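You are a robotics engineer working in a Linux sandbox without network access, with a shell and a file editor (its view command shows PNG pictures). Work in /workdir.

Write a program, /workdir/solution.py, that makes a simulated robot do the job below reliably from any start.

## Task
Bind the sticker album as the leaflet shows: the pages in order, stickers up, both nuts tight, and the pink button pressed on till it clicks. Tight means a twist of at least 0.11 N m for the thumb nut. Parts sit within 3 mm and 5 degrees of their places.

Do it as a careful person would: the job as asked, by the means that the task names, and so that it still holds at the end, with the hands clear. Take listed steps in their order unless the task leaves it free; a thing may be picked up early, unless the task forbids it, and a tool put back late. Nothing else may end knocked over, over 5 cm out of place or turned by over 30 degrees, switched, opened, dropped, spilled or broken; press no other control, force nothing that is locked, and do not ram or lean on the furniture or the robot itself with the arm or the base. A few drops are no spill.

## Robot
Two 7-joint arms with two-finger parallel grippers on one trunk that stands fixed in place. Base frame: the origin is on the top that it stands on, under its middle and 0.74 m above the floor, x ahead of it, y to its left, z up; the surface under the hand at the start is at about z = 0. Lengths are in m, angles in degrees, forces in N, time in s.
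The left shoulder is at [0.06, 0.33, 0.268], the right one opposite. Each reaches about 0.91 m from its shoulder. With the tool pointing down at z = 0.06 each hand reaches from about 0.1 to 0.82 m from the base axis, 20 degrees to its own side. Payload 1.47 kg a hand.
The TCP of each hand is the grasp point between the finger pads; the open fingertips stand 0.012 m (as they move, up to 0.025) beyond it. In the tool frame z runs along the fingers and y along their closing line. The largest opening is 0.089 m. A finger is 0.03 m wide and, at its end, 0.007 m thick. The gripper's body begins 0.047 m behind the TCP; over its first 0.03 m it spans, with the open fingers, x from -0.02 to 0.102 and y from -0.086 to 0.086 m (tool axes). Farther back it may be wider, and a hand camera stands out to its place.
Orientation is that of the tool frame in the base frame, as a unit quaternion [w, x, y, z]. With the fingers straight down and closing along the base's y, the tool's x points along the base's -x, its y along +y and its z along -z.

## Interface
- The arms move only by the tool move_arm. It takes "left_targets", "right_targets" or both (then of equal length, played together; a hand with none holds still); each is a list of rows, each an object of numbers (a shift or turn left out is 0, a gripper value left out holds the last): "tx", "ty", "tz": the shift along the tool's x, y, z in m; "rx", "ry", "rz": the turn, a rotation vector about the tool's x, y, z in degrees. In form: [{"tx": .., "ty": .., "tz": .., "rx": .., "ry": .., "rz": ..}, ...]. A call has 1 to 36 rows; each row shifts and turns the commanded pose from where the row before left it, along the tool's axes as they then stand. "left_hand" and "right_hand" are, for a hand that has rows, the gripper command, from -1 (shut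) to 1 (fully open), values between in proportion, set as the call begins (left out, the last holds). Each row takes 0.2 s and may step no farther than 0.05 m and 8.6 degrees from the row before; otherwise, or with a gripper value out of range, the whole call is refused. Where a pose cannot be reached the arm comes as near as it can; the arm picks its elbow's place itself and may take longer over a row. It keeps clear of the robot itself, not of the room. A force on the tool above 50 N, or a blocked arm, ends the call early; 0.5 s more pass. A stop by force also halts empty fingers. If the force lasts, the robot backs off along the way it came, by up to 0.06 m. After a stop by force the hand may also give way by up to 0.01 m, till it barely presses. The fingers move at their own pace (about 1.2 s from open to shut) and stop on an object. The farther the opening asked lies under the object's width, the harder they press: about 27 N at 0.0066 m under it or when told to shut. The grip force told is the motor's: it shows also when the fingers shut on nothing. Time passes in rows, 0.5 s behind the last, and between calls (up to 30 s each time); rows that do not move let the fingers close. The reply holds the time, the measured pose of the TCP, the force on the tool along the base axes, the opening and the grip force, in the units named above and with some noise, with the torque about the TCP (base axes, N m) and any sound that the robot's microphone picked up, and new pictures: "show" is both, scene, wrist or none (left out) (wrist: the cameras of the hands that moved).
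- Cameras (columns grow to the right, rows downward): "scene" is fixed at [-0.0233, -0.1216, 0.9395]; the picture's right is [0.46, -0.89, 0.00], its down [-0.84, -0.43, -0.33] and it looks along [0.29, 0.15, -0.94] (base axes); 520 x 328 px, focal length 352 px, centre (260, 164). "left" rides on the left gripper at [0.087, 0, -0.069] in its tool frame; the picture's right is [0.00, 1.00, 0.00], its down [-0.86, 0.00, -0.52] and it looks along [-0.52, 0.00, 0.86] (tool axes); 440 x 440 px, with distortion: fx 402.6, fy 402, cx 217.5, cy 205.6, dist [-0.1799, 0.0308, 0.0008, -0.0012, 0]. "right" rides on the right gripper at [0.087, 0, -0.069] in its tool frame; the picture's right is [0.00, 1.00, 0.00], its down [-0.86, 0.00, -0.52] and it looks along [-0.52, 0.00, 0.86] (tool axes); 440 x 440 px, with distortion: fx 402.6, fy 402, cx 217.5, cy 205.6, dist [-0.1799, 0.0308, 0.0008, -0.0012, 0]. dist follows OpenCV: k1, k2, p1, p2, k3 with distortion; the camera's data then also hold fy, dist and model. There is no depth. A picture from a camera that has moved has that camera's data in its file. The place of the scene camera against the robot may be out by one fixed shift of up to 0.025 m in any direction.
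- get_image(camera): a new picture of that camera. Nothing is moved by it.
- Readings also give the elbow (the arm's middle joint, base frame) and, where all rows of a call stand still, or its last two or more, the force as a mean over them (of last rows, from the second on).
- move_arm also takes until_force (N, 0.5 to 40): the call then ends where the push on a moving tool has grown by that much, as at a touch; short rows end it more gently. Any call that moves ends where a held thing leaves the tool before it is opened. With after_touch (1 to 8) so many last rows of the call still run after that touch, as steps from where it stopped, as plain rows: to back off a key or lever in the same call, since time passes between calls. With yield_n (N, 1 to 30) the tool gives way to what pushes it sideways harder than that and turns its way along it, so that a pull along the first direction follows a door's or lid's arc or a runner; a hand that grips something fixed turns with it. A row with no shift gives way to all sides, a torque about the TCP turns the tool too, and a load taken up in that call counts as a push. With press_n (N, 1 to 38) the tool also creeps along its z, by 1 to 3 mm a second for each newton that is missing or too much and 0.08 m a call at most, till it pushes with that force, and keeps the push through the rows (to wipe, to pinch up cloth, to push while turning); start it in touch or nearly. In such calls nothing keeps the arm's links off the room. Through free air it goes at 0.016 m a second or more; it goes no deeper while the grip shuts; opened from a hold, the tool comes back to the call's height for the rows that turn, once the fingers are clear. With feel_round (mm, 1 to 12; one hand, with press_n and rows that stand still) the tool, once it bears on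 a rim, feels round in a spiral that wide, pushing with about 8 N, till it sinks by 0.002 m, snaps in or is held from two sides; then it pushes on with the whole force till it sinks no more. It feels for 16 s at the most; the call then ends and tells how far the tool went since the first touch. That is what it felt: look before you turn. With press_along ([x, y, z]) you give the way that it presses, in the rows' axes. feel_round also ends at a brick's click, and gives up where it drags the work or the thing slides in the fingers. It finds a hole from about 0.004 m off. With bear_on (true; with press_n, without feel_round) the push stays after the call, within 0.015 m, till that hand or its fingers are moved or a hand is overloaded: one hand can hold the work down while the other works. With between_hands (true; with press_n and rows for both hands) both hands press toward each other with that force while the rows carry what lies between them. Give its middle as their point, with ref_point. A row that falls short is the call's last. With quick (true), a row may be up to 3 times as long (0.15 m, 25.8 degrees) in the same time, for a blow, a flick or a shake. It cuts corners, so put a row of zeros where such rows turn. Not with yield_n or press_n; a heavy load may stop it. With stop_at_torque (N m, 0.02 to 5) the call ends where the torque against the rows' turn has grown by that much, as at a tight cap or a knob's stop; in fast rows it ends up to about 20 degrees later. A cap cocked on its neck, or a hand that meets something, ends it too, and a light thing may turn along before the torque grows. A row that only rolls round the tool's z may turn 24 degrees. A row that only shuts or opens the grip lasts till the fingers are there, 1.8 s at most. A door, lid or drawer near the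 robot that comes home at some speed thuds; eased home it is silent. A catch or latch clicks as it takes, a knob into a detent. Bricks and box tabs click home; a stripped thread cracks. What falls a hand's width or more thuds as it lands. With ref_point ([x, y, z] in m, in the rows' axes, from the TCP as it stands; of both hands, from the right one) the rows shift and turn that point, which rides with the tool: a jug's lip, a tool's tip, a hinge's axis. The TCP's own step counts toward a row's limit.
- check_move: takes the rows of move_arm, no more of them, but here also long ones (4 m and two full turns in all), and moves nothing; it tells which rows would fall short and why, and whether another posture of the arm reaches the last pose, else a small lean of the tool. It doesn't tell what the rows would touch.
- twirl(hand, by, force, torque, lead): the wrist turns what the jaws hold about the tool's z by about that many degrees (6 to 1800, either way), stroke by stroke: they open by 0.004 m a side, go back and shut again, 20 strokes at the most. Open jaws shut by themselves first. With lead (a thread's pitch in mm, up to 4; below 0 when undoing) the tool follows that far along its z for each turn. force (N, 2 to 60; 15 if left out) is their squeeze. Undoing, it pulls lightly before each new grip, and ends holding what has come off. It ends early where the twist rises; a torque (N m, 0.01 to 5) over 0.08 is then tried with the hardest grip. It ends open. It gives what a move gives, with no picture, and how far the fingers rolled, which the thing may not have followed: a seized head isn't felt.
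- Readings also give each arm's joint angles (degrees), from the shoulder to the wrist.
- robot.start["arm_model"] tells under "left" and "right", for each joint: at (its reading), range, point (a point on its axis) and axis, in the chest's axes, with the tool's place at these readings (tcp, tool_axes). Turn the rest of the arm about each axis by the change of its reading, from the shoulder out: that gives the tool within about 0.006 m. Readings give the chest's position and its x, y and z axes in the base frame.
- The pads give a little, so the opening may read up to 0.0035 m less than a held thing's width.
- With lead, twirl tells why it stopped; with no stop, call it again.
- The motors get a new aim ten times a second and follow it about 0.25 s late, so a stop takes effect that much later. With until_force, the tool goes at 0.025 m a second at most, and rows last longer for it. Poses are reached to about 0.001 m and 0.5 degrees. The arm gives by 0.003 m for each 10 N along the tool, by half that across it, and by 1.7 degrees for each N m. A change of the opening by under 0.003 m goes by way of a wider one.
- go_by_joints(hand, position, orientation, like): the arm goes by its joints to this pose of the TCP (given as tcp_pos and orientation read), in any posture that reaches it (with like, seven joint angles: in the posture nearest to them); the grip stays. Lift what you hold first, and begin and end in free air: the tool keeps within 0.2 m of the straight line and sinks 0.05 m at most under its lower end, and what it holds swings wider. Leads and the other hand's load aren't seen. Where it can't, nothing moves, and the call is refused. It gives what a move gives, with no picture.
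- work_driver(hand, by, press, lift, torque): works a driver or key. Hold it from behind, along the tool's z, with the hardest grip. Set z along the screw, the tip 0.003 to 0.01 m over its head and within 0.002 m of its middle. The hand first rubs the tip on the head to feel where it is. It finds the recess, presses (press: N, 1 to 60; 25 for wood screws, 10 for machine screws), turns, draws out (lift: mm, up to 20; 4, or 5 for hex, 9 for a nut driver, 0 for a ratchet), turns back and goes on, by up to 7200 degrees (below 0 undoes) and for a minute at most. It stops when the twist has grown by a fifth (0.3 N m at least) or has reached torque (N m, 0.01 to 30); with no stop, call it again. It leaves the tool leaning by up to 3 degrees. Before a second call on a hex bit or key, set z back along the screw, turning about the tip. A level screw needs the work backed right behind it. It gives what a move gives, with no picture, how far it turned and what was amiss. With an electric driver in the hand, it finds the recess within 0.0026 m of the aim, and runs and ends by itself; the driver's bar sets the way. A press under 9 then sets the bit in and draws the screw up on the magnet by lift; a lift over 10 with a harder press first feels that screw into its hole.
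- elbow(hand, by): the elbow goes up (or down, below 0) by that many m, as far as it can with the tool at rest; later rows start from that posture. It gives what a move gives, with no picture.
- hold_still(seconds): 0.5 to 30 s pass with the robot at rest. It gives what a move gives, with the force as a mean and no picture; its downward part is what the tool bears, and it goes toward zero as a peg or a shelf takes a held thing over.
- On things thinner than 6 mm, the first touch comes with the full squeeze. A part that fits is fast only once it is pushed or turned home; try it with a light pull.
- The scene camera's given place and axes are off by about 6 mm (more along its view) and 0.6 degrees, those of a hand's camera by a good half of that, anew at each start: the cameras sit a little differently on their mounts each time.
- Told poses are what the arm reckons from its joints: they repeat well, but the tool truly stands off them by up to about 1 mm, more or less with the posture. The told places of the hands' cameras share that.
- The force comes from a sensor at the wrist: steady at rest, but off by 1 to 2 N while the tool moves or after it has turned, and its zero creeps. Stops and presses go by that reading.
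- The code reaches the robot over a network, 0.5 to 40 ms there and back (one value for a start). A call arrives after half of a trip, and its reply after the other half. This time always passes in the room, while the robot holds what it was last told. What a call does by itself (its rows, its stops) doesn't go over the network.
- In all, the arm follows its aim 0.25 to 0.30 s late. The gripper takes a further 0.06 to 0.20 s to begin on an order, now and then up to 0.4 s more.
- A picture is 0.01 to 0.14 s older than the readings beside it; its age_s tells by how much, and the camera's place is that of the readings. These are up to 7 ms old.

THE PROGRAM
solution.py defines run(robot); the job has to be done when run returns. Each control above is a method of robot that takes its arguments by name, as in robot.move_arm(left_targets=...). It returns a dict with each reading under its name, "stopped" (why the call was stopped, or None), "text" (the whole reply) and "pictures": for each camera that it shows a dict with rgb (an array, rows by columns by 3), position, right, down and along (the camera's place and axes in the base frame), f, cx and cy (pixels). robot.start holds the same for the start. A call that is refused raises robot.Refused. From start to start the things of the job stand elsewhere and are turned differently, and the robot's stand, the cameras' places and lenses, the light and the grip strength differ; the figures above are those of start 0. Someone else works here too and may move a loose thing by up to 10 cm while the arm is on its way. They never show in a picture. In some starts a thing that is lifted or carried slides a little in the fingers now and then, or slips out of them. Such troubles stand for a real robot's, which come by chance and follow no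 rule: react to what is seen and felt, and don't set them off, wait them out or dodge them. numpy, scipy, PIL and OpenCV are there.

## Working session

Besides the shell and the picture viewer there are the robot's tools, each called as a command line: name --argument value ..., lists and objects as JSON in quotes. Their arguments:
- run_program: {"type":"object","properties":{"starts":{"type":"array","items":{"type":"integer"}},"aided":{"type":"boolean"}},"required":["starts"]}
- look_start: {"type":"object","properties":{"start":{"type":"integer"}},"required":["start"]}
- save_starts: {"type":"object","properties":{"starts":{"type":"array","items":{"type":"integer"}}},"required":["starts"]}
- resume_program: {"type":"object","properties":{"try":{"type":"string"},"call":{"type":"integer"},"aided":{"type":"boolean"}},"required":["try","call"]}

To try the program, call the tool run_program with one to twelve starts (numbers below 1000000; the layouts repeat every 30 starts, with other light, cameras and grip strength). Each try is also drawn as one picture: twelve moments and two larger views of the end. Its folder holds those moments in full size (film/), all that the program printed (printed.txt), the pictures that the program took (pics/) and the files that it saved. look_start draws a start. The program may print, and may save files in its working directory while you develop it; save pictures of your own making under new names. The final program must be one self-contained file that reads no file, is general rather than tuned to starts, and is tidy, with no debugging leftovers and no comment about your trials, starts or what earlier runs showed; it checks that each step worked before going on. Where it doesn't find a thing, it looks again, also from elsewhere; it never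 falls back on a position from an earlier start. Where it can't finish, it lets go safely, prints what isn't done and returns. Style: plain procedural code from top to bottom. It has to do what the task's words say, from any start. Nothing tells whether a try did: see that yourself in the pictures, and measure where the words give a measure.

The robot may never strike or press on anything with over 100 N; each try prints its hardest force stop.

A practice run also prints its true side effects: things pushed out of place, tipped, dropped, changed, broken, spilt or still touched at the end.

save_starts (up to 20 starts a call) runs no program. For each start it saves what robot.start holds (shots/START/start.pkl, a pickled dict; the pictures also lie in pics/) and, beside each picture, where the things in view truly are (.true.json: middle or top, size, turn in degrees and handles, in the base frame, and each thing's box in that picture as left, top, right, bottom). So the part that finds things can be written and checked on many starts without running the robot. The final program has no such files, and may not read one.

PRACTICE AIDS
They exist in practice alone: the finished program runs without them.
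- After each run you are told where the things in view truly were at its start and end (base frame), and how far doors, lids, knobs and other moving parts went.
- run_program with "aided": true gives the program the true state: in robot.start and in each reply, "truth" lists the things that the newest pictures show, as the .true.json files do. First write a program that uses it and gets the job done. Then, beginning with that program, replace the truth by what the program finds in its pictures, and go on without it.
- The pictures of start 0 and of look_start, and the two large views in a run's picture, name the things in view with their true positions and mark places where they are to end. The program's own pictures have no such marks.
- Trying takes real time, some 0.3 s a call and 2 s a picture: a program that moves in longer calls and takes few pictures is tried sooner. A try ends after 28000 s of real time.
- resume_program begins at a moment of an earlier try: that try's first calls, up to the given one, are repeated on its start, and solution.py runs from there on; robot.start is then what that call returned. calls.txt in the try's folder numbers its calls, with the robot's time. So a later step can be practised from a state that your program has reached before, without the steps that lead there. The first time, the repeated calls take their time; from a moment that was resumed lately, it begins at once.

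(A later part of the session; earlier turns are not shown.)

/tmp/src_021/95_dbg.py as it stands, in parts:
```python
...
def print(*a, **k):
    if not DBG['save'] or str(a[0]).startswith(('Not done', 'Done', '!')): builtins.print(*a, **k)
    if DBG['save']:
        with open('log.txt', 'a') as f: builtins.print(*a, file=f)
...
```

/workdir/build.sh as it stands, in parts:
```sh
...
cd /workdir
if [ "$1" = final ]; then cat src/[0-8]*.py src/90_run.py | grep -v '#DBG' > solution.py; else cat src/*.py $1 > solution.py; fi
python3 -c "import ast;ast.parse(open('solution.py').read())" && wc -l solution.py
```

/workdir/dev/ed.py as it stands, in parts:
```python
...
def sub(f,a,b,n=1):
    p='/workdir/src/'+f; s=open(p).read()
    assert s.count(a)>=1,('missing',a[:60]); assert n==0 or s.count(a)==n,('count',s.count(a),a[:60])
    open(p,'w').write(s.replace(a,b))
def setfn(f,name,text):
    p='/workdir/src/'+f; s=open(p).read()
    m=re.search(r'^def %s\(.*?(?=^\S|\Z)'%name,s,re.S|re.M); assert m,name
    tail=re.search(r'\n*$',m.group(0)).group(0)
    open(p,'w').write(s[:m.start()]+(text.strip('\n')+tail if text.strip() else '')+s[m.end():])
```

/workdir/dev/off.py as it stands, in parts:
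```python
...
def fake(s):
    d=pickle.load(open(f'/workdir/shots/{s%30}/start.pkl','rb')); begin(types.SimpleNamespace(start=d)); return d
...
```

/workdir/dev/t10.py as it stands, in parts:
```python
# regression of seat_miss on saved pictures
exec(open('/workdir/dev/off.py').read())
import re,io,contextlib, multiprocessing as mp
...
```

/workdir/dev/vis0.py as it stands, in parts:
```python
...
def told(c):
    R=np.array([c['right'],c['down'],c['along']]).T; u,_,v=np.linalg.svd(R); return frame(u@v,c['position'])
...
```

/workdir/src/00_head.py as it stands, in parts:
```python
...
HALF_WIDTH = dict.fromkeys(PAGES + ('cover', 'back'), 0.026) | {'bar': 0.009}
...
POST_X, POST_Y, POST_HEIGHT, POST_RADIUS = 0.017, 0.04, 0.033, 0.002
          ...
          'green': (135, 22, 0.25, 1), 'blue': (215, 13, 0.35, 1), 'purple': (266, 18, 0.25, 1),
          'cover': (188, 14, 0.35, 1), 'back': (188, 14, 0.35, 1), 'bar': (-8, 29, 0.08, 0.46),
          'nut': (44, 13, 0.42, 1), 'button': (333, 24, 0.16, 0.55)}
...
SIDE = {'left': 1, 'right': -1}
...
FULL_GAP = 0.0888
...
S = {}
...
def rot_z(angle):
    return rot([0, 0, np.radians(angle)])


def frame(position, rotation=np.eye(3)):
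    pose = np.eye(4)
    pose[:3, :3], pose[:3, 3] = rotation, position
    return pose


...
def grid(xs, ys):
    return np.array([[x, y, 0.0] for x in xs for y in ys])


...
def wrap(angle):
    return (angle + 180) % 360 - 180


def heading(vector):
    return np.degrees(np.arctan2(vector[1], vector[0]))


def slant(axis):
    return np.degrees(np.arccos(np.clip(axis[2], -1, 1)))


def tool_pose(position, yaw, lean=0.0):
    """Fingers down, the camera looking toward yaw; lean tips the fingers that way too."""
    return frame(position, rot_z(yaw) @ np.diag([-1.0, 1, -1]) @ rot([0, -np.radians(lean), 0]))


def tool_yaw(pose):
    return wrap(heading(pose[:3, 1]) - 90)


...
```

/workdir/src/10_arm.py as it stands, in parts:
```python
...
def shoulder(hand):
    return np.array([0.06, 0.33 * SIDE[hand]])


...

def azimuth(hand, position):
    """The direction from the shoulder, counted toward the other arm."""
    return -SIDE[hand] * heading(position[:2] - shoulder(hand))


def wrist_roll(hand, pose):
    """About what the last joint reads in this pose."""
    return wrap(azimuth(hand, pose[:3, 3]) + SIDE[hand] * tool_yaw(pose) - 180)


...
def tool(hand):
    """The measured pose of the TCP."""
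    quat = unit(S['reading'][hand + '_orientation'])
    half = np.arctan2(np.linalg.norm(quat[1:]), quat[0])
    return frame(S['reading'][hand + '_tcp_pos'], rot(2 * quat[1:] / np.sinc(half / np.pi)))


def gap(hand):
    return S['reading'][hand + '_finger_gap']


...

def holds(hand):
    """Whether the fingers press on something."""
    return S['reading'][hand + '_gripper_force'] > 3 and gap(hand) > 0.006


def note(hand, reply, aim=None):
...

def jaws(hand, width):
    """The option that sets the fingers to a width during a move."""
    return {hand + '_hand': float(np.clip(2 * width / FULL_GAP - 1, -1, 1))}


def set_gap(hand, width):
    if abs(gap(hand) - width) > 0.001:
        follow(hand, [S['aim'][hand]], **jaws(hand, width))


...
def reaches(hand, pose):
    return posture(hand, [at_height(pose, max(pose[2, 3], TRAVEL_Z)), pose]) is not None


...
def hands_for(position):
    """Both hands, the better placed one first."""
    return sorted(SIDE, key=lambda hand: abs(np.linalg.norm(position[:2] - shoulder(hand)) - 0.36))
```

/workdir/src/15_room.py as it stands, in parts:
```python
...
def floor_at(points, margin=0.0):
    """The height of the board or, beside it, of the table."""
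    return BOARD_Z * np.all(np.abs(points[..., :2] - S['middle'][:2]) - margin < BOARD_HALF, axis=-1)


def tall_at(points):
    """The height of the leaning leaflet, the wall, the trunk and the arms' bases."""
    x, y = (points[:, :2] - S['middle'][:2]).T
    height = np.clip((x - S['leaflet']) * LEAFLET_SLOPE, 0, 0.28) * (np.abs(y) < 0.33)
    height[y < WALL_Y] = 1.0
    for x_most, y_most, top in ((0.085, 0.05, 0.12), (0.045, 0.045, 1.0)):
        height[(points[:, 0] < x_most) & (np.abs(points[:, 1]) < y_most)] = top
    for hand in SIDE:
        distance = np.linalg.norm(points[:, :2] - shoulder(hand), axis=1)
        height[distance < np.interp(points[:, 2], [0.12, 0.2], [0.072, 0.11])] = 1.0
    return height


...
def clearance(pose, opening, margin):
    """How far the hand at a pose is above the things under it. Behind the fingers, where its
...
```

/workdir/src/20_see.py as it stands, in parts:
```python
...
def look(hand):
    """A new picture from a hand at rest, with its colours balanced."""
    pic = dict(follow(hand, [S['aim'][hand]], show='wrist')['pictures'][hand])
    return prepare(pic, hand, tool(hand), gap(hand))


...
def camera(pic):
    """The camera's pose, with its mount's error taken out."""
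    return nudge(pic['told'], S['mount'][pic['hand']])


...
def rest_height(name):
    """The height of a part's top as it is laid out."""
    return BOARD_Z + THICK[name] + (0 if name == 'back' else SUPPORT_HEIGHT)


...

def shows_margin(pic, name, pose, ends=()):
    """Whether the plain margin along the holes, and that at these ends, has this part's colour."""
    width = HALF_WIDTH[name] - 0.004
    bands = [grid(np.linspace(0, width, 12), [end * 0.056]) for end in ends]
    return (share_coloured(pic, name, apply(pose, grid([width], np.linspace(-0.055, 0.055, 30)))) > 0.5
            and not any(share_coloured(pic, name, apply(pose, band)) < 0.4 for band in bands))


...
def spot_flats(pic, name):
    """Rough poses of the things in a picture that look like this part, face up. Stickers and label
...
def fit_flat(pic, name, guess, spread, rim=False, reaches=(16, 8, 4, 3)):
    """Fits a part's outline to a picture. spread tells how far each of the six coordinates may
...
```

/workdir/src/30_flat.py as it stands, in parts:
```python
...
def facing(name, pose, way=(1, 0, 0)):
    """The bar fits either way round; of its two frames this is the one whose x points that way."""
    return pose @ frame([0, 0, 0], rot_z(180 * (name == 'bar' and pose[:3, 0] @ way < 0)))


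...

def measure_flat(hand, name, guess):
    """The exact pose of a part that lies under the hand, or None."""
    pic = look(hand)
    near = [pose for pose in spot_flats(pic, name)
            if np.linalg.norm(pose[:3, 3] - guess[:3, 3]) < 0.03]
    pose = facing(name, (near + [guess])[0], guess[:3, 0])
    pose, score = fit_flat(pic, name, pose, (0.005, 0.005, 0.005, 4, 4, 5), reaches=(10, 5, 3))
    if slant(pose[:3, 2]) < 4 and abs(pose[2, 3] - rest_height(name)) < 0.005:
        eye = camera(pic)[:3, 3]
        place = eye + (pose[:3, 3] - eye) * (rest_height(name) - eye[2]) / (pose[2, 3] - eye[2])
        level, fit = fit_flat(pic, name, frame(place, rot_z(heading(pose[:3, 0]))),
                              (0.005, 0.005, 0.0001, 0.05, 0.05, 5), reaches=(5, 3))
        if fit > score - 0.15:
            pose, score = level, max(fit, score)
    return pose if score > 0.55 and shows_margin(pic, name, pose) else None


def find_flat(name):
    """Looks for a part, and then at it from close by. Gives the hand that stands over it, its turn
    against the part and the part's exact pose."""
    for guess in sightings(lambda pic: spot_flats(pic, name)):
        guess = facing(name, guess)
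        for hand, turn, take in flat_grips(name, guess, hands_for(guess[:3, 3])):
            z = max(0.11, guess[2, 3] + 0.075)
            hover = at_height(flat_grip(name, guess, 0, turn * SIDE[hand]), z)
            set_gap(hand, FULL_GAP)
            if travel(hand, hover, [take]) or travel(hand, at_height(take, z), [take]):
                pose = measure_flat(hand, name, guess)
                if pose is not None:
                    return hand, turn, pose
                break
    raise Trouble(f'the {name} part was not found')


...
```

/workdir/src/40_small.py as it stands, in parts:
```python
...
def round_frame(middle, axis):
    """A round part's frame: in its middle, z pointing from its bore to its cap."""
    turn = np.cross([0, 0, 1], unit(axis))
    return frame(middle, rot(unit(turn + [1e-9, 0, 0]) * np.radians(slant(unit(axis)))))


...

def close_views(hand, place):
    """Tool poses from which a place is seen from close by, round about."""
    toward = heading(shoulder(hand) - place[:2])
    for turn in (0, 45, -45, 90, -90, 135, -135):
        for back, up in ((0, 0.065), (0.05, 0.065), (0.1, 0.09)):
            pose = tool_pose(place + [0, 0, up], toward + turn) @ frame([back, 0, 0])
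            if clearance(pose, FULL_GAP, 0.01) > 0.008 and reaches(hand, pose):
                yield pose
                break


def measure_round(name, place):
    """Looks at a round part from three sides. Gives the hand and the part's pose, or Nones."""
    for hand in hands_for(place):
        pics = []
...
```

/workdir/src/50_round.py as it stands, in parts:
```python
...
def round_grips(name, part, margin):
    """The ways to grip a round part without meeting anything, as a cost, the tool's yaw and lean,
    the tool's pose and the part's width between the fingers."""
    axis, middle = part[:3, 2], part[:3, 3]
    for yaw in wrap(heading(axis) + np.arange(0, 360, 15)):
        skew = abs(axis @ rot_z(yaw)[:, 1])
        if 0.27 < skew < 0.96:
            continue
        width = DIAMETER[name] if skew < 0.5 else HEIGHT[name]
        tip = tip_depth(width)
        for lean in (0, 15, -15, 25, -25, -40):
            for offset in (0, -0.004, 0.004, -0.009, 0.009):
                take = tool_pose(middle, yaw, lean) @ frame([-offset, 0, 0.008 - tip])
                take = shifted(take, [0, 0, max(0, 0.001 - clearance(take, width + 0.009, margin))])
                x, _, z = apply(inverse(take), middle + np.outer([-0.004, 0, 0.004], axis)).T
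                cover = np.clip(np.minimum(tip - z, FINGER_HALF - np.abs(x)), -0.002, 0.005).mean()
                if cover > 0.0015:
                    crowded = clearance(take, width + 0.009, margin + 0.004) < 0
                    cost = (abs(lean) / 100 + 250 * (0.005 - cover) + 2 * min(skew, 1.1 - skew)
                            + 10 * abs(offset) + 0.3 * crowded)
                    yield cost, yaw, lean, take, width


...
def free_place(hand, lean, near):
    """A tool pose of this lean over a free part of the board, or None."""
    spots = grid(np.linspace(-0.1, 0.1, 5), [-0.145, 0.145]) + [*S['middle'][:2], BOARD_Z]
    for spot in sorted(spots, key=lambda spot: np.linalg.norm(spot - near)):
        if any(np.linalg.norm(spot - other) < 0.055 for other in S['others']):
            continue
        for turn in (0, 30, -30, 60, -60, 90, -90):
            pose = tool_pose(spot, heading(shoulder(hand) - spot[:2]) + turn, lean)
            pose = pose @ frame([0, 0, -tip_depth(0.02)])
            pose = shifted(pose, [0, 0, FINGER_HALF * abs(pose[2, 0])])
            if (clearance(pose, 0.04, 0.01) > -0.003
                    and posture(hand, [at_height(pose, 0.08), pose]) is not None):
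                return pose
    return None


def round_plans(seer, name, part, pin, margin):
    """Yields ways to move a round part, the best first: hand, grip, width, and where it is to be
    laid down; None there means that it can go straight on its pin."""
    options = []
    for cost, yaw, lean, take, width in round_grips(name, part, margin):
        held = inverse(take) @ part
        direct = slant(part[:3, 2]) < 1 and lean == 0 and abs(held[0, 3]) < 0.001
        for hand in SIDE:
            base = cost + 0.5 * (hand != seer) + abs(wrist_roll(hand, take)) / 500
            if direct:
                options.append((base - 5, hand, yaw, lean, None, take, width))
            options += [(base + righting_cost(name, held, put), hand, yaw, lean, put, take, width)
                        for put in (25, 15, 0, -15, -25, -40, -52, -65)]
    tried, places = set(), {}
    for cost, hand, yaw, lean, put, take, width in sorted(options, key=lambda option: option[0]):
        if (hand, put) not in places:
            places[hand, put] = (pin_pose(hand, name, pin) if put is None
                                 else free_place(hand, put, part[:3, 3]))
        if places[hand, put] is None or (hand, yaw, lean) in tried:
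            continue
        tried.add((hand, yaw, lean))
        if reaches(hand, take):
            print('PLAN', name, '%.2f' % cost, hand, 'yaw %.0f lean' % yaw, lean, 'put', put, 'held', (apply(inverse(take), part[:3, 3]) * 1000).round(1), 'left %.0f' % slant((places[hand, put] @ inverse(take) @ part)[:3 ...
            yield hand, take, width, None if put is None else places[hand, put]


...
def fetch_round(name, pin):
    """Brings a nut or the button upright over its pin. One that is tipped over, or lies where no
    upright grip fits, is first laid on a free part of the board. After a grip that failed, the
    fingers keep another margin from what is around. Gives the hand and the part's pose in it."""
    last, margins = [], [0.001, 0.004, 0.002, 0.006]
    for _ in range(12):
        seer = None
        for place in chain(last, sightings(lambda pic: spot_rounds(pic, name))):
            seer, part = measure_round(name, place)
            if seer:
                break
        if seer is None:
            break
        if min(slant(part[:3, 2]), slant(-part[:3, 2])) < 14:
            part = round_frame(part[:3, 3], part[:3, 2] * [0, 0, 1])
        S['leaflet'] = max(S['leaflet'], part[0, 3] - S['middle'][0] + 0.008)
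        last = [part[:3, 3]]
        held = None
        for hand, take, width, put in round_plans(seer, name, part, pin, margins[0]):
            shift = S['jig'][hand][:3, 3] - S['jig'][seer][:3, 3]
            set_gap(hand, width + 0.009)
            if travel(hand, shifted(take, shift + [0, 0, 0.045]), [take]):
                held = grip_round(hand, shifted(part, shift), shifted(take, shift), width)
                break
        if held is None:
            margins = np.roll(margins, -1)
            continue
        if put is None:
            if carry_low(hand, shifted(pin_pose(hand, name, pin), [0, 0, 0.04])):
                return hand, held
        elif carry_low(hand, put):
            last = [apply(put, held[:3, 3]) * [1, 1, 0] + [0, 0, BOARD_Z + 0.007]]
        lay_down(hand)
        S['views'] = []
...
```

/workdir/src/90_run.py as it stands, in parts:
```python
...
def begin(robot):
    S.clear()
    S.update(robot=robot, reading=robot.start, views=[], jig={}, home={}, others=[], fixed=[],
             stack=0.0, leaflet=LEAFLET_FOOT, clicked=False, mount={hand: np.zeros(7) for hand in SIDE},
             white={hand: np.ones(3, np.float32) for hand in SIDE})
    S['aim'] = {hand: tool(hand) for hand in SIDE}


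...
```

```bash
cd /workdir; cat > /tmp/e.py <<'EOF'
import sys; sys.path.insert(0,'/workdir/dev')
from ed import *
setfn('10_arm.py','holds','''
def holds(hand):
    """Whether something keeps the fingers from the width that they were told."""
    return gap(hand) > max(0.006, S['width'][hand] + 0.0015)
''')
setfn('10_arm.py','jaws','''
def jaws(hand, width):
    """The option that sets the fingers to a width during a move."""
    S['width'][hand] = width
    return {hand + '_hand': float(np.clip(2 * width / FULL_GAP - 1, -1, 1))}
''')
sub('10_arm.py',"    if abs(gap(hand) - width) > 0.001:\n","    if max(abs(gap(hand) - width), abs(S['width'][hand] - width)) > 0.001:\n")
sub('90_run.py',"    S['aim'] = {hand: tool(hand) for hand in SIDE}\n","    S['aim'], S['width'] = {hand: tool(hand) for hand in SIDE}, dict.fromkeys(SIDE, FULL_GAP)\n")
sub('15_room.py',"""    for x_most, y_most, top in ((0.085, 0.05, 0.12), (0.045, 0.045, 1.0)):
        height[(points[:, 0] < x_most) & (np.abs(points[:, 1]) < y_most)] = top
""","""    trunk = np.hypot(np.maximum(points[:, 0], 0), points[:, 1])
    height[trunk < np.interp(points[:, 2], [0.1, 0.12], [0.062, 0.04])] = 1.0
""")
sub('00_head.py',"'bar': (-8, 29, 0.08, 0.46)","'bar': (-15, 36, 0.08, 0.46)")
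sub('20_see.py',"""def shows_margin(pic, name, pose, ends=()):
    \"\"\"Whether the plain margin along the holes, and that at these ends, has this part's colour.\"\"\"
    width = HALF_WIDTH[name] - 0.004
    bands = [grid(np.linspace(0, width, 12), [end * 0.056]) for end in ends]
""","""def shows_margin(pic, name, pose, ends=()):
    \"\"\"Whether the plain margin along the holes, and that at these ends, has this part's colour.\"\"\"
    width = HALF_WIDTH[name] - 0.004
    bands = [grid(np.linspace(0, width, 12), [end * 0.056]) for end in ends if name != 'bar']
""")
setfn('30_flat.py','measure_flat','''
def measure_flat(hand, name, guess):
    """The exact pose of a part that lies under the hand, or None. One picture tells little about
    height and tilt, so a pose level on the supports is preferred where it fits as well."""
    pic = look(hand)
    near = [pose for pose in spot_flats(pic, name)
            if np.linalg.norm(pose[:3, 3] - guess[:3, 3]) < 0.03]
    pose = facing(name, (near + [guess])[0], guess[:3, 0])
    pose, score = fit_flat(pic, name, pose, (0.005, 0.005, 0.005, 4, 4, 5), reaches=(10, 5, 3))
    eye, z = camera(pic)[:3, 3], rest_height(name)
    place = eye + (pose[:3, 3] - eye) * (z - eye[2]) / (pose[2, 3] - eye[2])
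    level, fit = fit_flat(pic, name, frame(place, rot_z(heading(pose[:3, 0]))),
                          (0.005, 0.005, 0.0001, 0.05, 0.05, 5), reaches=(5, 3))
    if fit > score - 0.15 * (slant(pose[:3, 2]) < 4 and abs(pose[2, 3] - z) < 0.005):
        pose, score = level, max(fit, score)
    return pose if score > 0.55 and shows_margin(pic, name, pose) else None
''')
sub('30_flat.py','''def find_flat(name):
    """Looks for a part, and then at it from close by. Gives the hand that stands over it, its turn
    against the part and the part's exact pose."""''','''def find_flat(name, swap):
    """Looks for a part, and then at it from close by; with swap, using the worse placed hand. Gives
    the hand that stands over it, its turn against the part and the part's exact pose."""''')
sub('30_flat.py',"hands_for(guess[:3, 3])):","hands_for(guess[:3, 3])[::-1 if swap else 1]):")
sub('30_flat.py',"find_flat(name)\n","find_flat(name, misses % 4 == 3)\n")
setfn('40_small.py','close_views','''
def close_views(hand, place):
    """Tool poses from which a place is seen from close by, each from another side."""
    toward, used = heading(shoulder(hand) - place[:2]), []
    for turn in (0, 45, -45, 90, -90, 135, -135, *range(-180, 180, 10)):
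        if any(abs(wrap(turn - other)) < 20 for other in used):
            continue
        for back, up in ((0, 0.065), (0.05, 0.065), (0.1, 0.09), (0.14, 0.12)):
            pose = tool_pose(place + [0, 0, up], toward + turn) @ frame([back, 0, 0])
            if clearance(pose, FULL_GAP, 0.01) > 0.008 and reaches(hand, pose):
                used.append(turn)
                yield pose
                break
''')
sub('50_round.py',"for lean in (0, 15, -15, 25, -25, -40):","for lean in (0, 15, -15, 25, -25, 40, -40):")
sub('50_round.py',"""        if any(np.linalg.norm(spot - other) < 0.055 for other in S['others']):
""","""        if (any(np.linalg.norm(spot - other) < 0.055 for other in S['others'])
                or any(is_cramped(arm, spot) for arm in SIDE)):
""")
sub('10_arm.py','''def azimuth(hand''','''def is_cramped(hand, position):
    """Whether a place is so near a shoulder that the arm can hardly fold far enough."""
    return np.linalg.norm(position[:2] - shoulder(hand)) < 0.24


def azimuth(hand''')
sub('50_round.py','''def round_plans(seer, name, part, pin, margin):
    """Yields ways to move a round part, the best first: hand, grip, width, and where it is to be
    laid down; None there means that it can go straight on its pin."""
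    options = []
''','''def round_plans(seer, name, part, pin, failed):
    """Yields ways to move a round part, the best first: hand, grip, width, and where it is to be
    laid down; None there means that it can go straight on its pin. Each failed grip counts against
    its hand, and has the fingers keep another margin from what is around."""
    options, margin = [], (0.001, 0.004, 0.002, 0.006)[len(failed) % 4]
''')
sub('50_round.py',"""            base = cost + 0.5 * (hand != seer) + abs(wrist_roll(hand, take)) / 500
""","""            base = (cost + 0.5 * (hand != seer) + 0.4 * failed.count(hand)
                    + is_cramped(hand, take[:3, 3]) + abs(wrist_roll(hand, take)) / 500)
""")
sub('50_round.py','''is first laid on a free part of the board. After a grip that failed, the
    fingers keep another margin from what is around. Gives the hand and the part's pose in it."""
    last, margins = [], [0.001, 0.004, 0.002, 0.006]
''','''is first laid on a free part of the board. Gives the hand and the part's
    pose in it."""
    last, failed = [], []
''')
sub('50_round.py',"""        held = None
        for hand, take, width, put in round_plans(seer, name, part, pin, margins[0]):""","""        hand, held = seer, None
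        for hand, take, width, put in round_plans(seer, name, part, pin, failed):""")
sub('50_round.py',"margins = np.roll(margins, -1)","failed.append(hand)")
EOF
python3 /tmp/e.py; cat > dev/t11.py <<'EOF'
exec(open('/workdir/dev/off.py').read())
import time, io, contextlib
for s,mid,p in ((18,(0.322,0.111),(0.0775,0.2345)),(19,(0.322,0.061),(0.078,-0.048)),(19,(0.322,0.061),(0.224,0.211)),(5,(0.372,0.111),(0.093,0.217)),(15,(0.322,0.061),(0.09,0.223)),(19,(0.322,0.061),(0.0775,-0.2345)),(19,(0.322,0.061),(0.09,0.0))):
    fake(s); S['middle']=np.r_[mid,0.0127]; S['album']=dict.fromkeys(SIDE,frame(S['middle'])); S['stack']=0.024
    S['home']={i:frame(S['middle']+[x,y,0]) for i,(x,y) in enumerate([(x,y) for x in (-.097,.003,.103) for y in (-.225,.225)]+[(.11,0),(-.115,0)])}
    p=np.r_[p,0.0065]; p[2]+=floor_at(p); t0=time.time()
    print(s,p*1000,{hd:[(round(tool_yaw(v)),round(np.linalg.norm(v[:2,3]-p[:2])*1000)) for v in close_views(hd,p)] for hd in hands_for(p)})
    seer=next(hd for hd in hands_for(p) if len(list(close_views(hd,p)))>1)
    g=round_plans(seer,'nut',round_frame(p,[0,0,1]),[POST_X,POST_Y,POST_HEIGHT],[])
    for _ in range(3): next(g,None)
    print('   %.1fs'%(time.time()-t0))
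EOF
python3 dev/t11.py; grep -h "g[0-9.]*/[0-9]* " runs/03[01]*/log.txt | grep "rise<take_flat\|rise<grip_round" | grep -o "g[0-9.]*/[0-9]*" | cut -d/ -f1 | sort | uniq -c | sort -k2 | awk '{printf "%s:%s ", $2,$1}'
```

```text
18 [ 77.5 234.5   6.5] {'right': [(178, 140), (133, 100), (108, 100), (158, 140), (28, 140)], 'left': [(145, 100), (110, 100), (170, 140)]}
PLAN nut 1.46 right yaw 105 lean 25 put 25 held [ 6.6  0.  22.8] left 0
PLAN nut 2.64 left yaw 105 lean 25 put 25 held [ 6.6  0.  22.8] left 0
   2.2s
19 [ 78.  -48.    6.5] {'left': [(93, 50), (138, 50), (-177, 50), (-132, 100), (33, 140), (113, 50), (163, 50), (-157, 50), (-107, 100)], 'right': [(-94, 140), (-139, 50), (176, 50), (136, 100), (156, 100), (-164, 50), (-114, 100)]}
PLAN nut 0.43 left yaw 135 lean 0 put 0 held [-9.   0.  19.5] left 0
PLAN nut 0.46 left yaw 150 lean 0 put 0 held [-9.  -0.  19.5] left 0
PLAN nut 0.49 left yaw 165 lean 0 put 0 held [-9.   0.  19.5] left 0
   1.6s
19 [224.  211.   15.5] {'left': [(144, 0), (-171, 0), (99, 0), (-126, 0), (54, 0), (24, 50), (74, 0), (124, 0), (164, 0), (-146, 0), (-106, 0)], 'right': [(-107, 0), (-152, 0), (163, 0), (28, 0), (118, 0), (73, 0), (93, 0), (143, 0), (-177, 0), (-127, 0), (53, 0)]}
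PLAN nut -4.24 right yaw -105 lean 0 put None held [ 0.   0.  19.5] left 0
PLAN nut -4.21 right yaw -120 lean 0 put None held [ 0.   0.  19.5] left 0
PLAN nut -4.21 right yaw -90 lean 0 put None held [ 0.   0.  19.5] left 0
   2.4s
5 [ 93.  217.    6.5] {'right': [(177, 140), (132, 100), (107, 100), (157, 100)], 'left': [(106, 100), (151, 100), (126, 100), (176, 140)]}
PLAN nut 1.13 right yaw 135 lean 25 put 25 held [10.7 -0.  20.9] left 0
PLAN nut 1.16 right yaw 120 lean 25 put 25 held [10.7  0.  20.9] left 0
PLAN nut 1.19 right yaw 105 lean 25 put 25 held [10.7  0.  20.9] left 0
   1.6s
15 [ 90.  223.    6.5] {'right': [(177, 140), (132, 100), (107, 100), (157, 100)], 'left': [(106, 100), (151, 100), (126, 100), (176, 140)]}
PLAN nut 1.17 right yaw 120 lean 25 put 25 held [10.7  0.  20.9] left 0
PLAN nut 1.20 right yaw 105 lean 25 put 25 held [10.7  0.  20.9] left 0
PLAN nut 1.40 right yaw 135 lean 25 put 25 held [ 6.6  0.  22.8] left 0
   1.5s
19 [  77.5 -234.5    6.5] {'left': [(-178, 140), (-133, 100), (-28, 140), (-158, 140), (-108, 100)], 'right': [(-145, 140), (-120, 140)]}
PLAN nut 1.46 left yaw -105 lean 25 put 25 held [ 6.6  0.  22.8] left 0
   2.0s
19 [90.   0.   6.5] {'left': [(140, 50), (-175, 50), (-130, 50), (85, 100), (105, 100), (165, 50), (-155, 50), (-105, 100)], 'right': [(-140, 50), (175, 50), (130, 50), (155, 50), (-165, 50), (-115, 50), (-85, 100)]}
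PLAN nut 0.49 left yaw 165 lean 0 put 0 held [-9.   0.  19.5] left 0
PLAN nut 0.55 left yaw -165 lean 0 put 0 held [-9.   0.  19.5] left 0
PLAN nut 0.86 left yaw -180 lean 15 put 15 held [ 9.9  0.  20.6] left 0
   1.6s
g17.2:1 g17.5:3 g17.6:7 g17.7:5 g17.8:1 g17.9:11 g18.0:20 g18.1:5 g18.2:1 g18.3:5 g18.4:12 g18.5:5 g18.6:1 g18.7:8 g18.8:9 g18.9:14 g27.5:4 g27.6:1 g28.1:3 g28.4:3 g28.5:1 g51.5:1 g51.6:2 g51.8:15 g51.9:40 g52.0:71 g52.1:37 g52.2:7 g52.5:1 g62.0:1 
```

```bash
cd /workdir && ./build.sh && wc -l src/*.py solution.py && cat build.sh
```

```text
1659 solution.py
   132 src/00_head.py
   246 src/10_arm.py
    66 src/15_room.py
   414 src/20_see.py
   316 src/30_flat.py
   137 src/40_small.py
   178 src/50_round.py
    94 src/60_fasten.py
    37 src/90_run.py
    39 src/95_dbg.py
  1659 solution.py
  3318 total
#!/bin/bash
cd /workdir
if [ "$1" = final ]; then cat src/[0-8]*.py src/90_run.py | grep -v '#DBG' > solution.py; else cat src/*.py $1 > solution.py; fi
python3 -c "import ast;ast.parse(open('solution.py').read())" && wc -l solution.py
```

```bash
cd /workdir && cat src/00_head.py src/10_arm.py
```

```text
"""Binds the sticker album: six pages, cover, spine bar, two thumb nuts, press button.

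Poses are 4 x 4 matrices in the base frame. A flat part's frame lies in the middle of its top
face, x toward its holes, y along its length. Lengths are in m, angles in degrees.
"""
from contextlib import suppress
from itertools import chain, product

import cv2
import numpy as np
from scipy.optimize import least_squares

# The parts, as the leaflet orders them. Each page has its index tab at its own place.
PAGES = ('red', 'orange', 'yellow', 'green', 'blue', 'purple')
FLATS = PAGES + ('cover', 'bar')
TAB_Y = dict(zip(PAGES, (0.05, 0.03, 0.01, -0.01, -0.03, -0.05)))
HALF_LENGTH = 0.06
HALF_WIDTH = dict.fromkeys(PAGES + ('cover', 'back'), 0.026) | {'bar': 0.009}
THICK = dict.fromkeys(PAGES, 0.0025) | {'cover': 0.003, 'bar': 0.006, 'back': 0.0037}
POST_X, POST_Y, POST_HEIGHT, POST_RADIUS = 0.017, 0.04, 0.033, 0.002
STUD_X, STUD_Y, STUD_HEIGHT = -0.012, -0.042, 0.005
# Radius and height of the rims that make up a round part, from its bore's end on.
PROFILE = {'nut': ((0.0067, 0), (0.0093, 0.0039), (0.0094, 0.0118), (0.004, 0.0128)),
           'button': ((0.0083, 0), (0.0091, 0.0084), (0.0063, 0.0112), (0.002, 0.012))}
HEIGHT = {'nut': 0.013, 'button': 0.012}
DIAMETER = {'nut': 0.019, 'button': 0.018}
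NUT_PITCH, NUT_TORQUE = 0.8, 0.16  # mm and N m
BOARD_Z = 0.009
BOARD_HALF = (0.16, 0.295)
SUPPORT_HEIGHT = 0.008
LEAFLET_FOOT, LEAFLET_SLOPE = 0.18, 1.37
WALL_Y = -0.54
# Hue, its spread and the range of saturation of each part in a white-balanced picture.
COLOUR = {'red': (0, 10, 0.4, 1), 'orange': (29, 11, 0.48, 1), 'yellow': (54, 11, 0.42, 1),
          'green': (135, 22, 0.25, 1), 'blue': (215, 13, 0.35, 1), 'purple': (266, 18, 0.25, 1),
          'cover': (188, 14, 0.35, 1), 'back': (188, 14, 0.35, 1), 'bar': (-15, 36, 0.08, 0.46),
          'nut': (44, 13, 0.42, 1), 'button': (333, 24, 0.16, 0.55)}

# The robot. SIDE is the sign of y on a hand's own side.
SIDE = {'left': 1, 'right': -1}
OTHER = {'left': 'right', 'right': 'left'}
FULL_GAP = 0.0888
FINGER_HALF = 0.015
GAPS = (0.0, 0.013, 0.022, 0.031, 0.044, 0.053, 0.062, 0.071, 0.0888)
TIP_DEPTHS = (0.0254, 0.0254, 0.0253, 0.0248, 0.0237, 0.0225, 0.0206, 0.0185, 0.0123)
TIP_GIVE = 0.0015
TRAVEL_Z = 0.15
STATIONS = (0, -0.017, 0.017, -0.036, 0.036, -0.056, 0.056)  # where along a flat part to grip
ASKEW, STEEP = 10, 28  # the most that a flat part may lean to be threaded, and to be gripped
# An elbow swings outward when the arm is folded far or the tool leans; a wall stands on the right.
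ELBOW_OUT, ELBOW_MARGIN = {'left': 0.45, 'right': 0.355}, {'left': 2, 'right': 12}

S = {}


class Trouble(Exception):
    """A step that could not be done."""


# ---------------------------------------------------------------- geometry

def rot(vector):
    return cv2.Rodrigues(np.asarray(vector, float))[0]


def rotvec(matrix):
    return cv2.Rodrigues(np.ascontiguousarray(matrix))[0].ravel()


def rot_z(angle):
    return rot([0, 0, np.radians(angle)])


def frame(position, rotation=np.eye(3)):
    pose = np.eye(4)
    pose[:3, :3], pose[:3, 3] = rotation, position
    return pose


def inverse(pose):
    return frame(-pose[:3, :3].T @ pose[:3, 3], pose[:3, :3].T)


def apply(pose, points):
    return np.asarray(points, float) @ pose[:3, :3].T + pose[:3, 3]


def nudge(pose, change):
    return pose @ frame(change[:3], rot(change[3:6]))


def shifted(pose, shift):
    return frame(pose[:3, 3] + shift, pose[:3, :3])


def at_height(pose, z):
    return shifted(pose, [0, 0, z - pose[2, 3]])


def grid(xs, ys):
    return np.array([[x, y, 0.0] for x in xs for y in ys])


def unit(vector):
    return np.asarray(vector, float) / np.linalg.norm(vector)


def wrap(angle):
    return (angle + 180) % 360 - 180


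def heading(vector):
    return np.degrees(np.arctan2(vector[1], vector[0]))


def slant(axis):
    return np.degrees(np.arccos(np.clip(axis[2], -1, 1)))


def tool_pose(position, yaw, lean=0.0):
    """Fingers down, the camera looking toward yaw; lean tips the fingers that way too."""
    return frame(position, rot_z(yaw) @ np.diag([-1.0, 1, -1]) @ rot([0, -np.radians(lean), 0]))


def tool_yaw(pose):
    return wrap(heading(pose[:3, 1]) - 90)


def tip_depth(gap):
    """How far the fingertips stand beyond the TCP."""
    return float(np.interp(gap, GAPS, TIP_DEPTHS))


# ---------------------------------------------------------------- arm model

def shoulder(hand):
    return np.array([0.06, 0.33 * SIDE[hand]])


def arm_at(hand, joints):
    """The TCP's pose and each joint's point and axis at these joint angles."""
    model = S['robot'].start['arm_model'][hand]
    pose, points, axes = frame(S['robot'].start['chest position']), [], []
    for rest, point, axis, angle in zip(model['at'], model['point'], model['axis'], joints):
        points.append(apply(pose, point))
        axes.append(pose[:3, :3] @ unit(axis))
        turn = rot(unit(axis) * np.radians(angle - rest))
        pose = pose @ frame(point - turn @ point, turn)
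    tcp = pose @ frame(model['tcp'], np.transpose(model['tool_axes']))
    return tcp, np.array(points), np.array(axes)


def is_cramped(hand, position):
    """Whether a place is so near a shoulder that the arm can hardly fold far enough."""
    return np.linalg.norm(position[:2] - shoulder(hand)) < 0.24


def azimuth(hand, position):
    """The direction from the shoulder, counted toward the other arm."""
    return -SIDE[hand] * heading(position[:2] - shoulder(hand))


def wrist_roll(hand, pose):
    """About what the last joint reads in this pose."""
    return wrap(azimuth(hand, pose[:3, 3]) + SIDE[hand] * tool_yaw(pose) - 180)


def joints_for(hand, pose, first):
    """The joint angles for a pose with the first joint given, or None."""
    joints = np.array([first, -5, azimuth(hand, pose[:3, 3]) - first, 125, 0, 50,
                       wrist_roll(hand, pose)])
    for _ in range(40):
        tcp, points, axes = arm_at(hand, joints)
        error = np.r_[pose[:3, 3] - tcp[:3, 3], 0.3 * rotvec(pose[:3, :3] @ tcp[:3, :3].T)]
        if np.abs(error).max() < 3e-4:
            low, high = np.transpose(S['robot'].start['arm_model'][hand]['range'])
            margin = np.array([5, 5, 5, ELBOW_MARGIN[hand], 5, 5, 8])
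            return joints if np.all((joints > low + margin) & (joints < high - margin)) else None
        jac = np.vstack([np.cross(axes, tcp[:3, 3] - points).T, 0.3 * axes.T])[:, 1:]
        step = np.linalg.solve(jac.T @ jac + 1e-4 * np.eye(6), jac.T @ error)
        joints[1:] += np.degrees(step * min(1, 0.4 / np.abs(step).max()))
    return None


def posture(hand, poses):
    """Joint angles for the first pose from which all poses are reached with the elbow up and
    not swung outward, or None."""
    bearing = azimuth(hand, poses[-1][:3, 3])
    if hand == 'right' and bearing < 55 and slant(-poses[-1][:3, 2]) > 1:
        return None
    for first in 0.6 * bearing + np.array([0, -10, 10, -20, 20, -30, 30]):
        found = []
        for pose in poses:
            joints = joints_for(hand, pose, first)
            if joints is None:
                break
            elbow = arm_at(hand, joints)[1][3]
            if SIDE[hand] * elbow[1] > ELBOW_OUT[hand] or elbow[2] < 0.3:
                break
            found.append(joints)
        else:
            return found[0]
    return None


# ---------------------------------------------------------------- moving

def tool(hand):
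    """The measured pose of the TCP."""
    quat = unit(S['reading'][hand + '_orientation'])
    half = np.arctan2(np.linalg.norm(quat[1:]), quat[0])
    return frame(S['reading'][hand + '_tcp_pos'], rot(2 * quat[1:] / np.sinc(half / np.pi)))


def gap(hand):
    return S['reading'][hand + '_finger_gap']


def force(hand):
    return np.array(S['reading'][hand + '_wrist_force'])


def holds(hand):
    """Whether something keeps the fingers from the width that they were told."""
    return gap(hand) > max(0.006, S['width'][hand] + 0.0015)


def note(hand, reply, aim=None):
    """Keeps a reply, the commanded pose, from which the next rows count, and whether the button
    was last heard to snap on or to pop off."""
    S['reading'], heard = reply, str(reply.get('heard'))
    if 'snap' in heard or 'pop' in heard:
        S['clicked'] = heard.rfind('snap') > heard.rfind('pop')
    now = tool(hand)
    if aim is not None:
        miss = inverse(now) @ aim
        if np.linalg.norm(miss[:3, 3]) < 0.004 and np.linalg.norm(rotvec(miss[:3, :3])) < 0.035:
            now = aim
    S['aim'][hand] = now
    dbg_call(hand, reply, aim)  #DBG
    if 'arm was blocked' in (reply['stopped'] or ''):
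        raise Trouble(f'the {hand} arm met something')
    return reply


def follow(hand, poses, **options):
    """Moves through closely spaced poses; ends at the first stop."""
    for start in range(0, len(poses), 36):
        path = [S['aim'][hand]] + poses[start:start + 36]
        rows = []
        for last, pose in zip(path, path[1:]):
            step = inverse(last) @ pose
            values = np.r_[step[:3, 3], np.degrees(rotvec(step[:3, :3]))]
            rows.append(dict(zip(('tx', 'ty', 'tz', 'rx', 'ry', 'rz'), map(float, values))))
        reply = S['robot'].move_arm(**{hand + '_targets': rows}, **options)
        aim = path[-1]
        if "on the row's line" in reply['text']:
            way = unit(aim[:3, 3] - path[0][:3, 3] + 1e-9)
            aim = shifted(aim, way * (way @ (reply[hand + '_tcp_pos'] - aim[:3, 3])))
        elif reply['stopped'] or 'press_n' in options or 'out of reach' in reply['text']:
            aim = None
        note(hand, reply, aim)
        if aim is not path[-1]:
            break
    return reply


def line(hand, start, end, step):
    """Poses along a straight line; the wrist turns the way round that its joint allows."""
    spin = wrap(tool_yaw(end) - tool_yaw(start))
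    swing = azimuth(hand, end[:3, 3]) - azimuth(hand, start[:3, 3])
    if abs(spin) > 30 and abs(wrist_roll(hand, start) + swing + SIDE[hand] * spin) > 180:
        spin -= 360 * np.sign(spin)
    rest = rotvec(start[:3, :3].T @ rot_z(-spin) @ end[:3, :3])
    shift = end[:3, 3] - start[:3, 3]
    count = int(np.ceil(max(np.linalg.norm(shift) / step,
                            (abs(spin) + np.degrees(np.linalg.norm(rest))) / 8, 1)))
    return [frame(start[:3, 3] + s * shift, rot_z(s * spin) @ start[:3, :3] @ rot(s * rest))
            for s in np.arange(1, count + 1) / count]


def glide(hand, pose, step=0.03, **options):
    return follow(hand, line(hand, S['aim'][hand], pose, step), **options)


def feel(hand, pose, push=4, step=0.003):
    """Goes toward a pose; tells whether something was touched on the way."""
    return bool(glide(hand, pose, step, until_force=push)['stopped'])


def rise(hand, z, step=0.03):
    if S['aim'][hand][2, 3] < z - 0.002:
        glide(hand, at_height(S['aim'][hand], z), step)


def settle(hand, pose, tolerance=0.0005):
    """Goes to a pose and trims away what the joints leave over."""
    glide(hand, pose, 0.01)
    for _ in range(5):
        miss = pose[:3, 3] - tool(hand)[:3, 3]
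        if np.linalg.norm(miss * [1, 1, 0.6]) < tolerance:
            break
        S['aim'][hand] = shifted(pose, -0.6 * miss)
        glide(hand, pose)


def jaws(hand, width):
    """The option that sets the fingers to a width during a move."""
    S['width'][hand] = width
    return {hand + '_hand': float(np.clip(2 * width / FULL_GAP - 1, -1, 1))}


def set_gap(hand, width):
    if max(abs(gap(hand) - width), abs(S['width'][hand] - width)) > 0.001:
        follow(hand, [S['aim'][hand]], **jaws(hand, width))


def swing(hand, pose, joints):
    """Goes by the joints, through free air; failing that, along a line."""
    turn = rotvec(pose[:3, :3])
    half = np.linalg.norm(turn) / 2
    quat = np.r_[np.cos(half), turn / 2 * np.sinc(half / np.pi)]
    try:
        note(hand, S['robot'].go_by_joints(hand=hand, position=pose[:3, 3].tolist(),
                                           orientation=quat.tolist(), like=joints.tolist()), pose)
    except S['robot'].Refused:
        print('REFUSED', sys.exc_info()[1], fmt(pose))  #DBG
        glide(hand, pose, until_force=10)


def is_at(hand, pose):
    miss = inverse(tool(hand)) @ pose
    return np.linalg.norm(miss[:3, 3]) < 0.006 and np.linalg.norm(rotvec(miss[:3, :3])) < 0.05


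def park(hand):
    """Takes a hand high and out of the other's way."""
    side = SIDE[hand]
    y = max(0.34, side * S['middle'][1] + 0.4) if 'middle' in S else 0.36
    pose = tool_pose([0.45, side * y, 0.38], 90 * side)
    if np.linalg.norm(tool(hand)[:3, 3] - pose[:3, 3]) > 0.03:
        rise(hand, TRAVEL_Z)
        swing(hand, pose, posture(hand, [pose]))


def travel(hand, pose, then=()):
    """Brings a hand to a pose from above, in a posture that also suits the poses to come. Tells
    whether it got there."""
    high = at_height(pose, max(pose[2, 3], TRAVEL_Z))
    joints = posture(hand, [high, pose, *then])
    if joints is None:
        return False
    park(OTHER[hand])
    rise(hand, TRAVEL_Z)
    swing(hand, high, joints)
    if pose[2, 3] < high[2, 3] and is_at(hand, high):
        glide(hand, pose, **({'until_force': 10} if holds(hand) else {}))
    return is_at(hand, pose)


def reaches(hand, pose):
    return posture(hand, [at_height(pose, max(pose[2, 3], TRAVEL_Z)), pose]) is not None


def carry(hand, pose):
    """Takes what the hand holds along a level line that keeps off the arm's own base."""
    poses = line(hand, S['aim'][hand], pose, 0.025)
    least = min(0.24, *(np.linalg.norm(p[:2, 3] - shoulder(hand)) for p in (poses[0], pose)))
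    for p in poses:
        out = p[:2, 3] - shoulder(hand)
        p[:2, 3] = shoulder(hand) + unit(out) * max(least, np.linalg.norm(out))
    follow(hand, poses)


def hands_for(position):
    """Both hands, the better placed one first."""
    return sorted(SIDE, key=lambda hand: abs(np.linalg.norm(position[:2] - shoulder(hand)) - 0.36))
```

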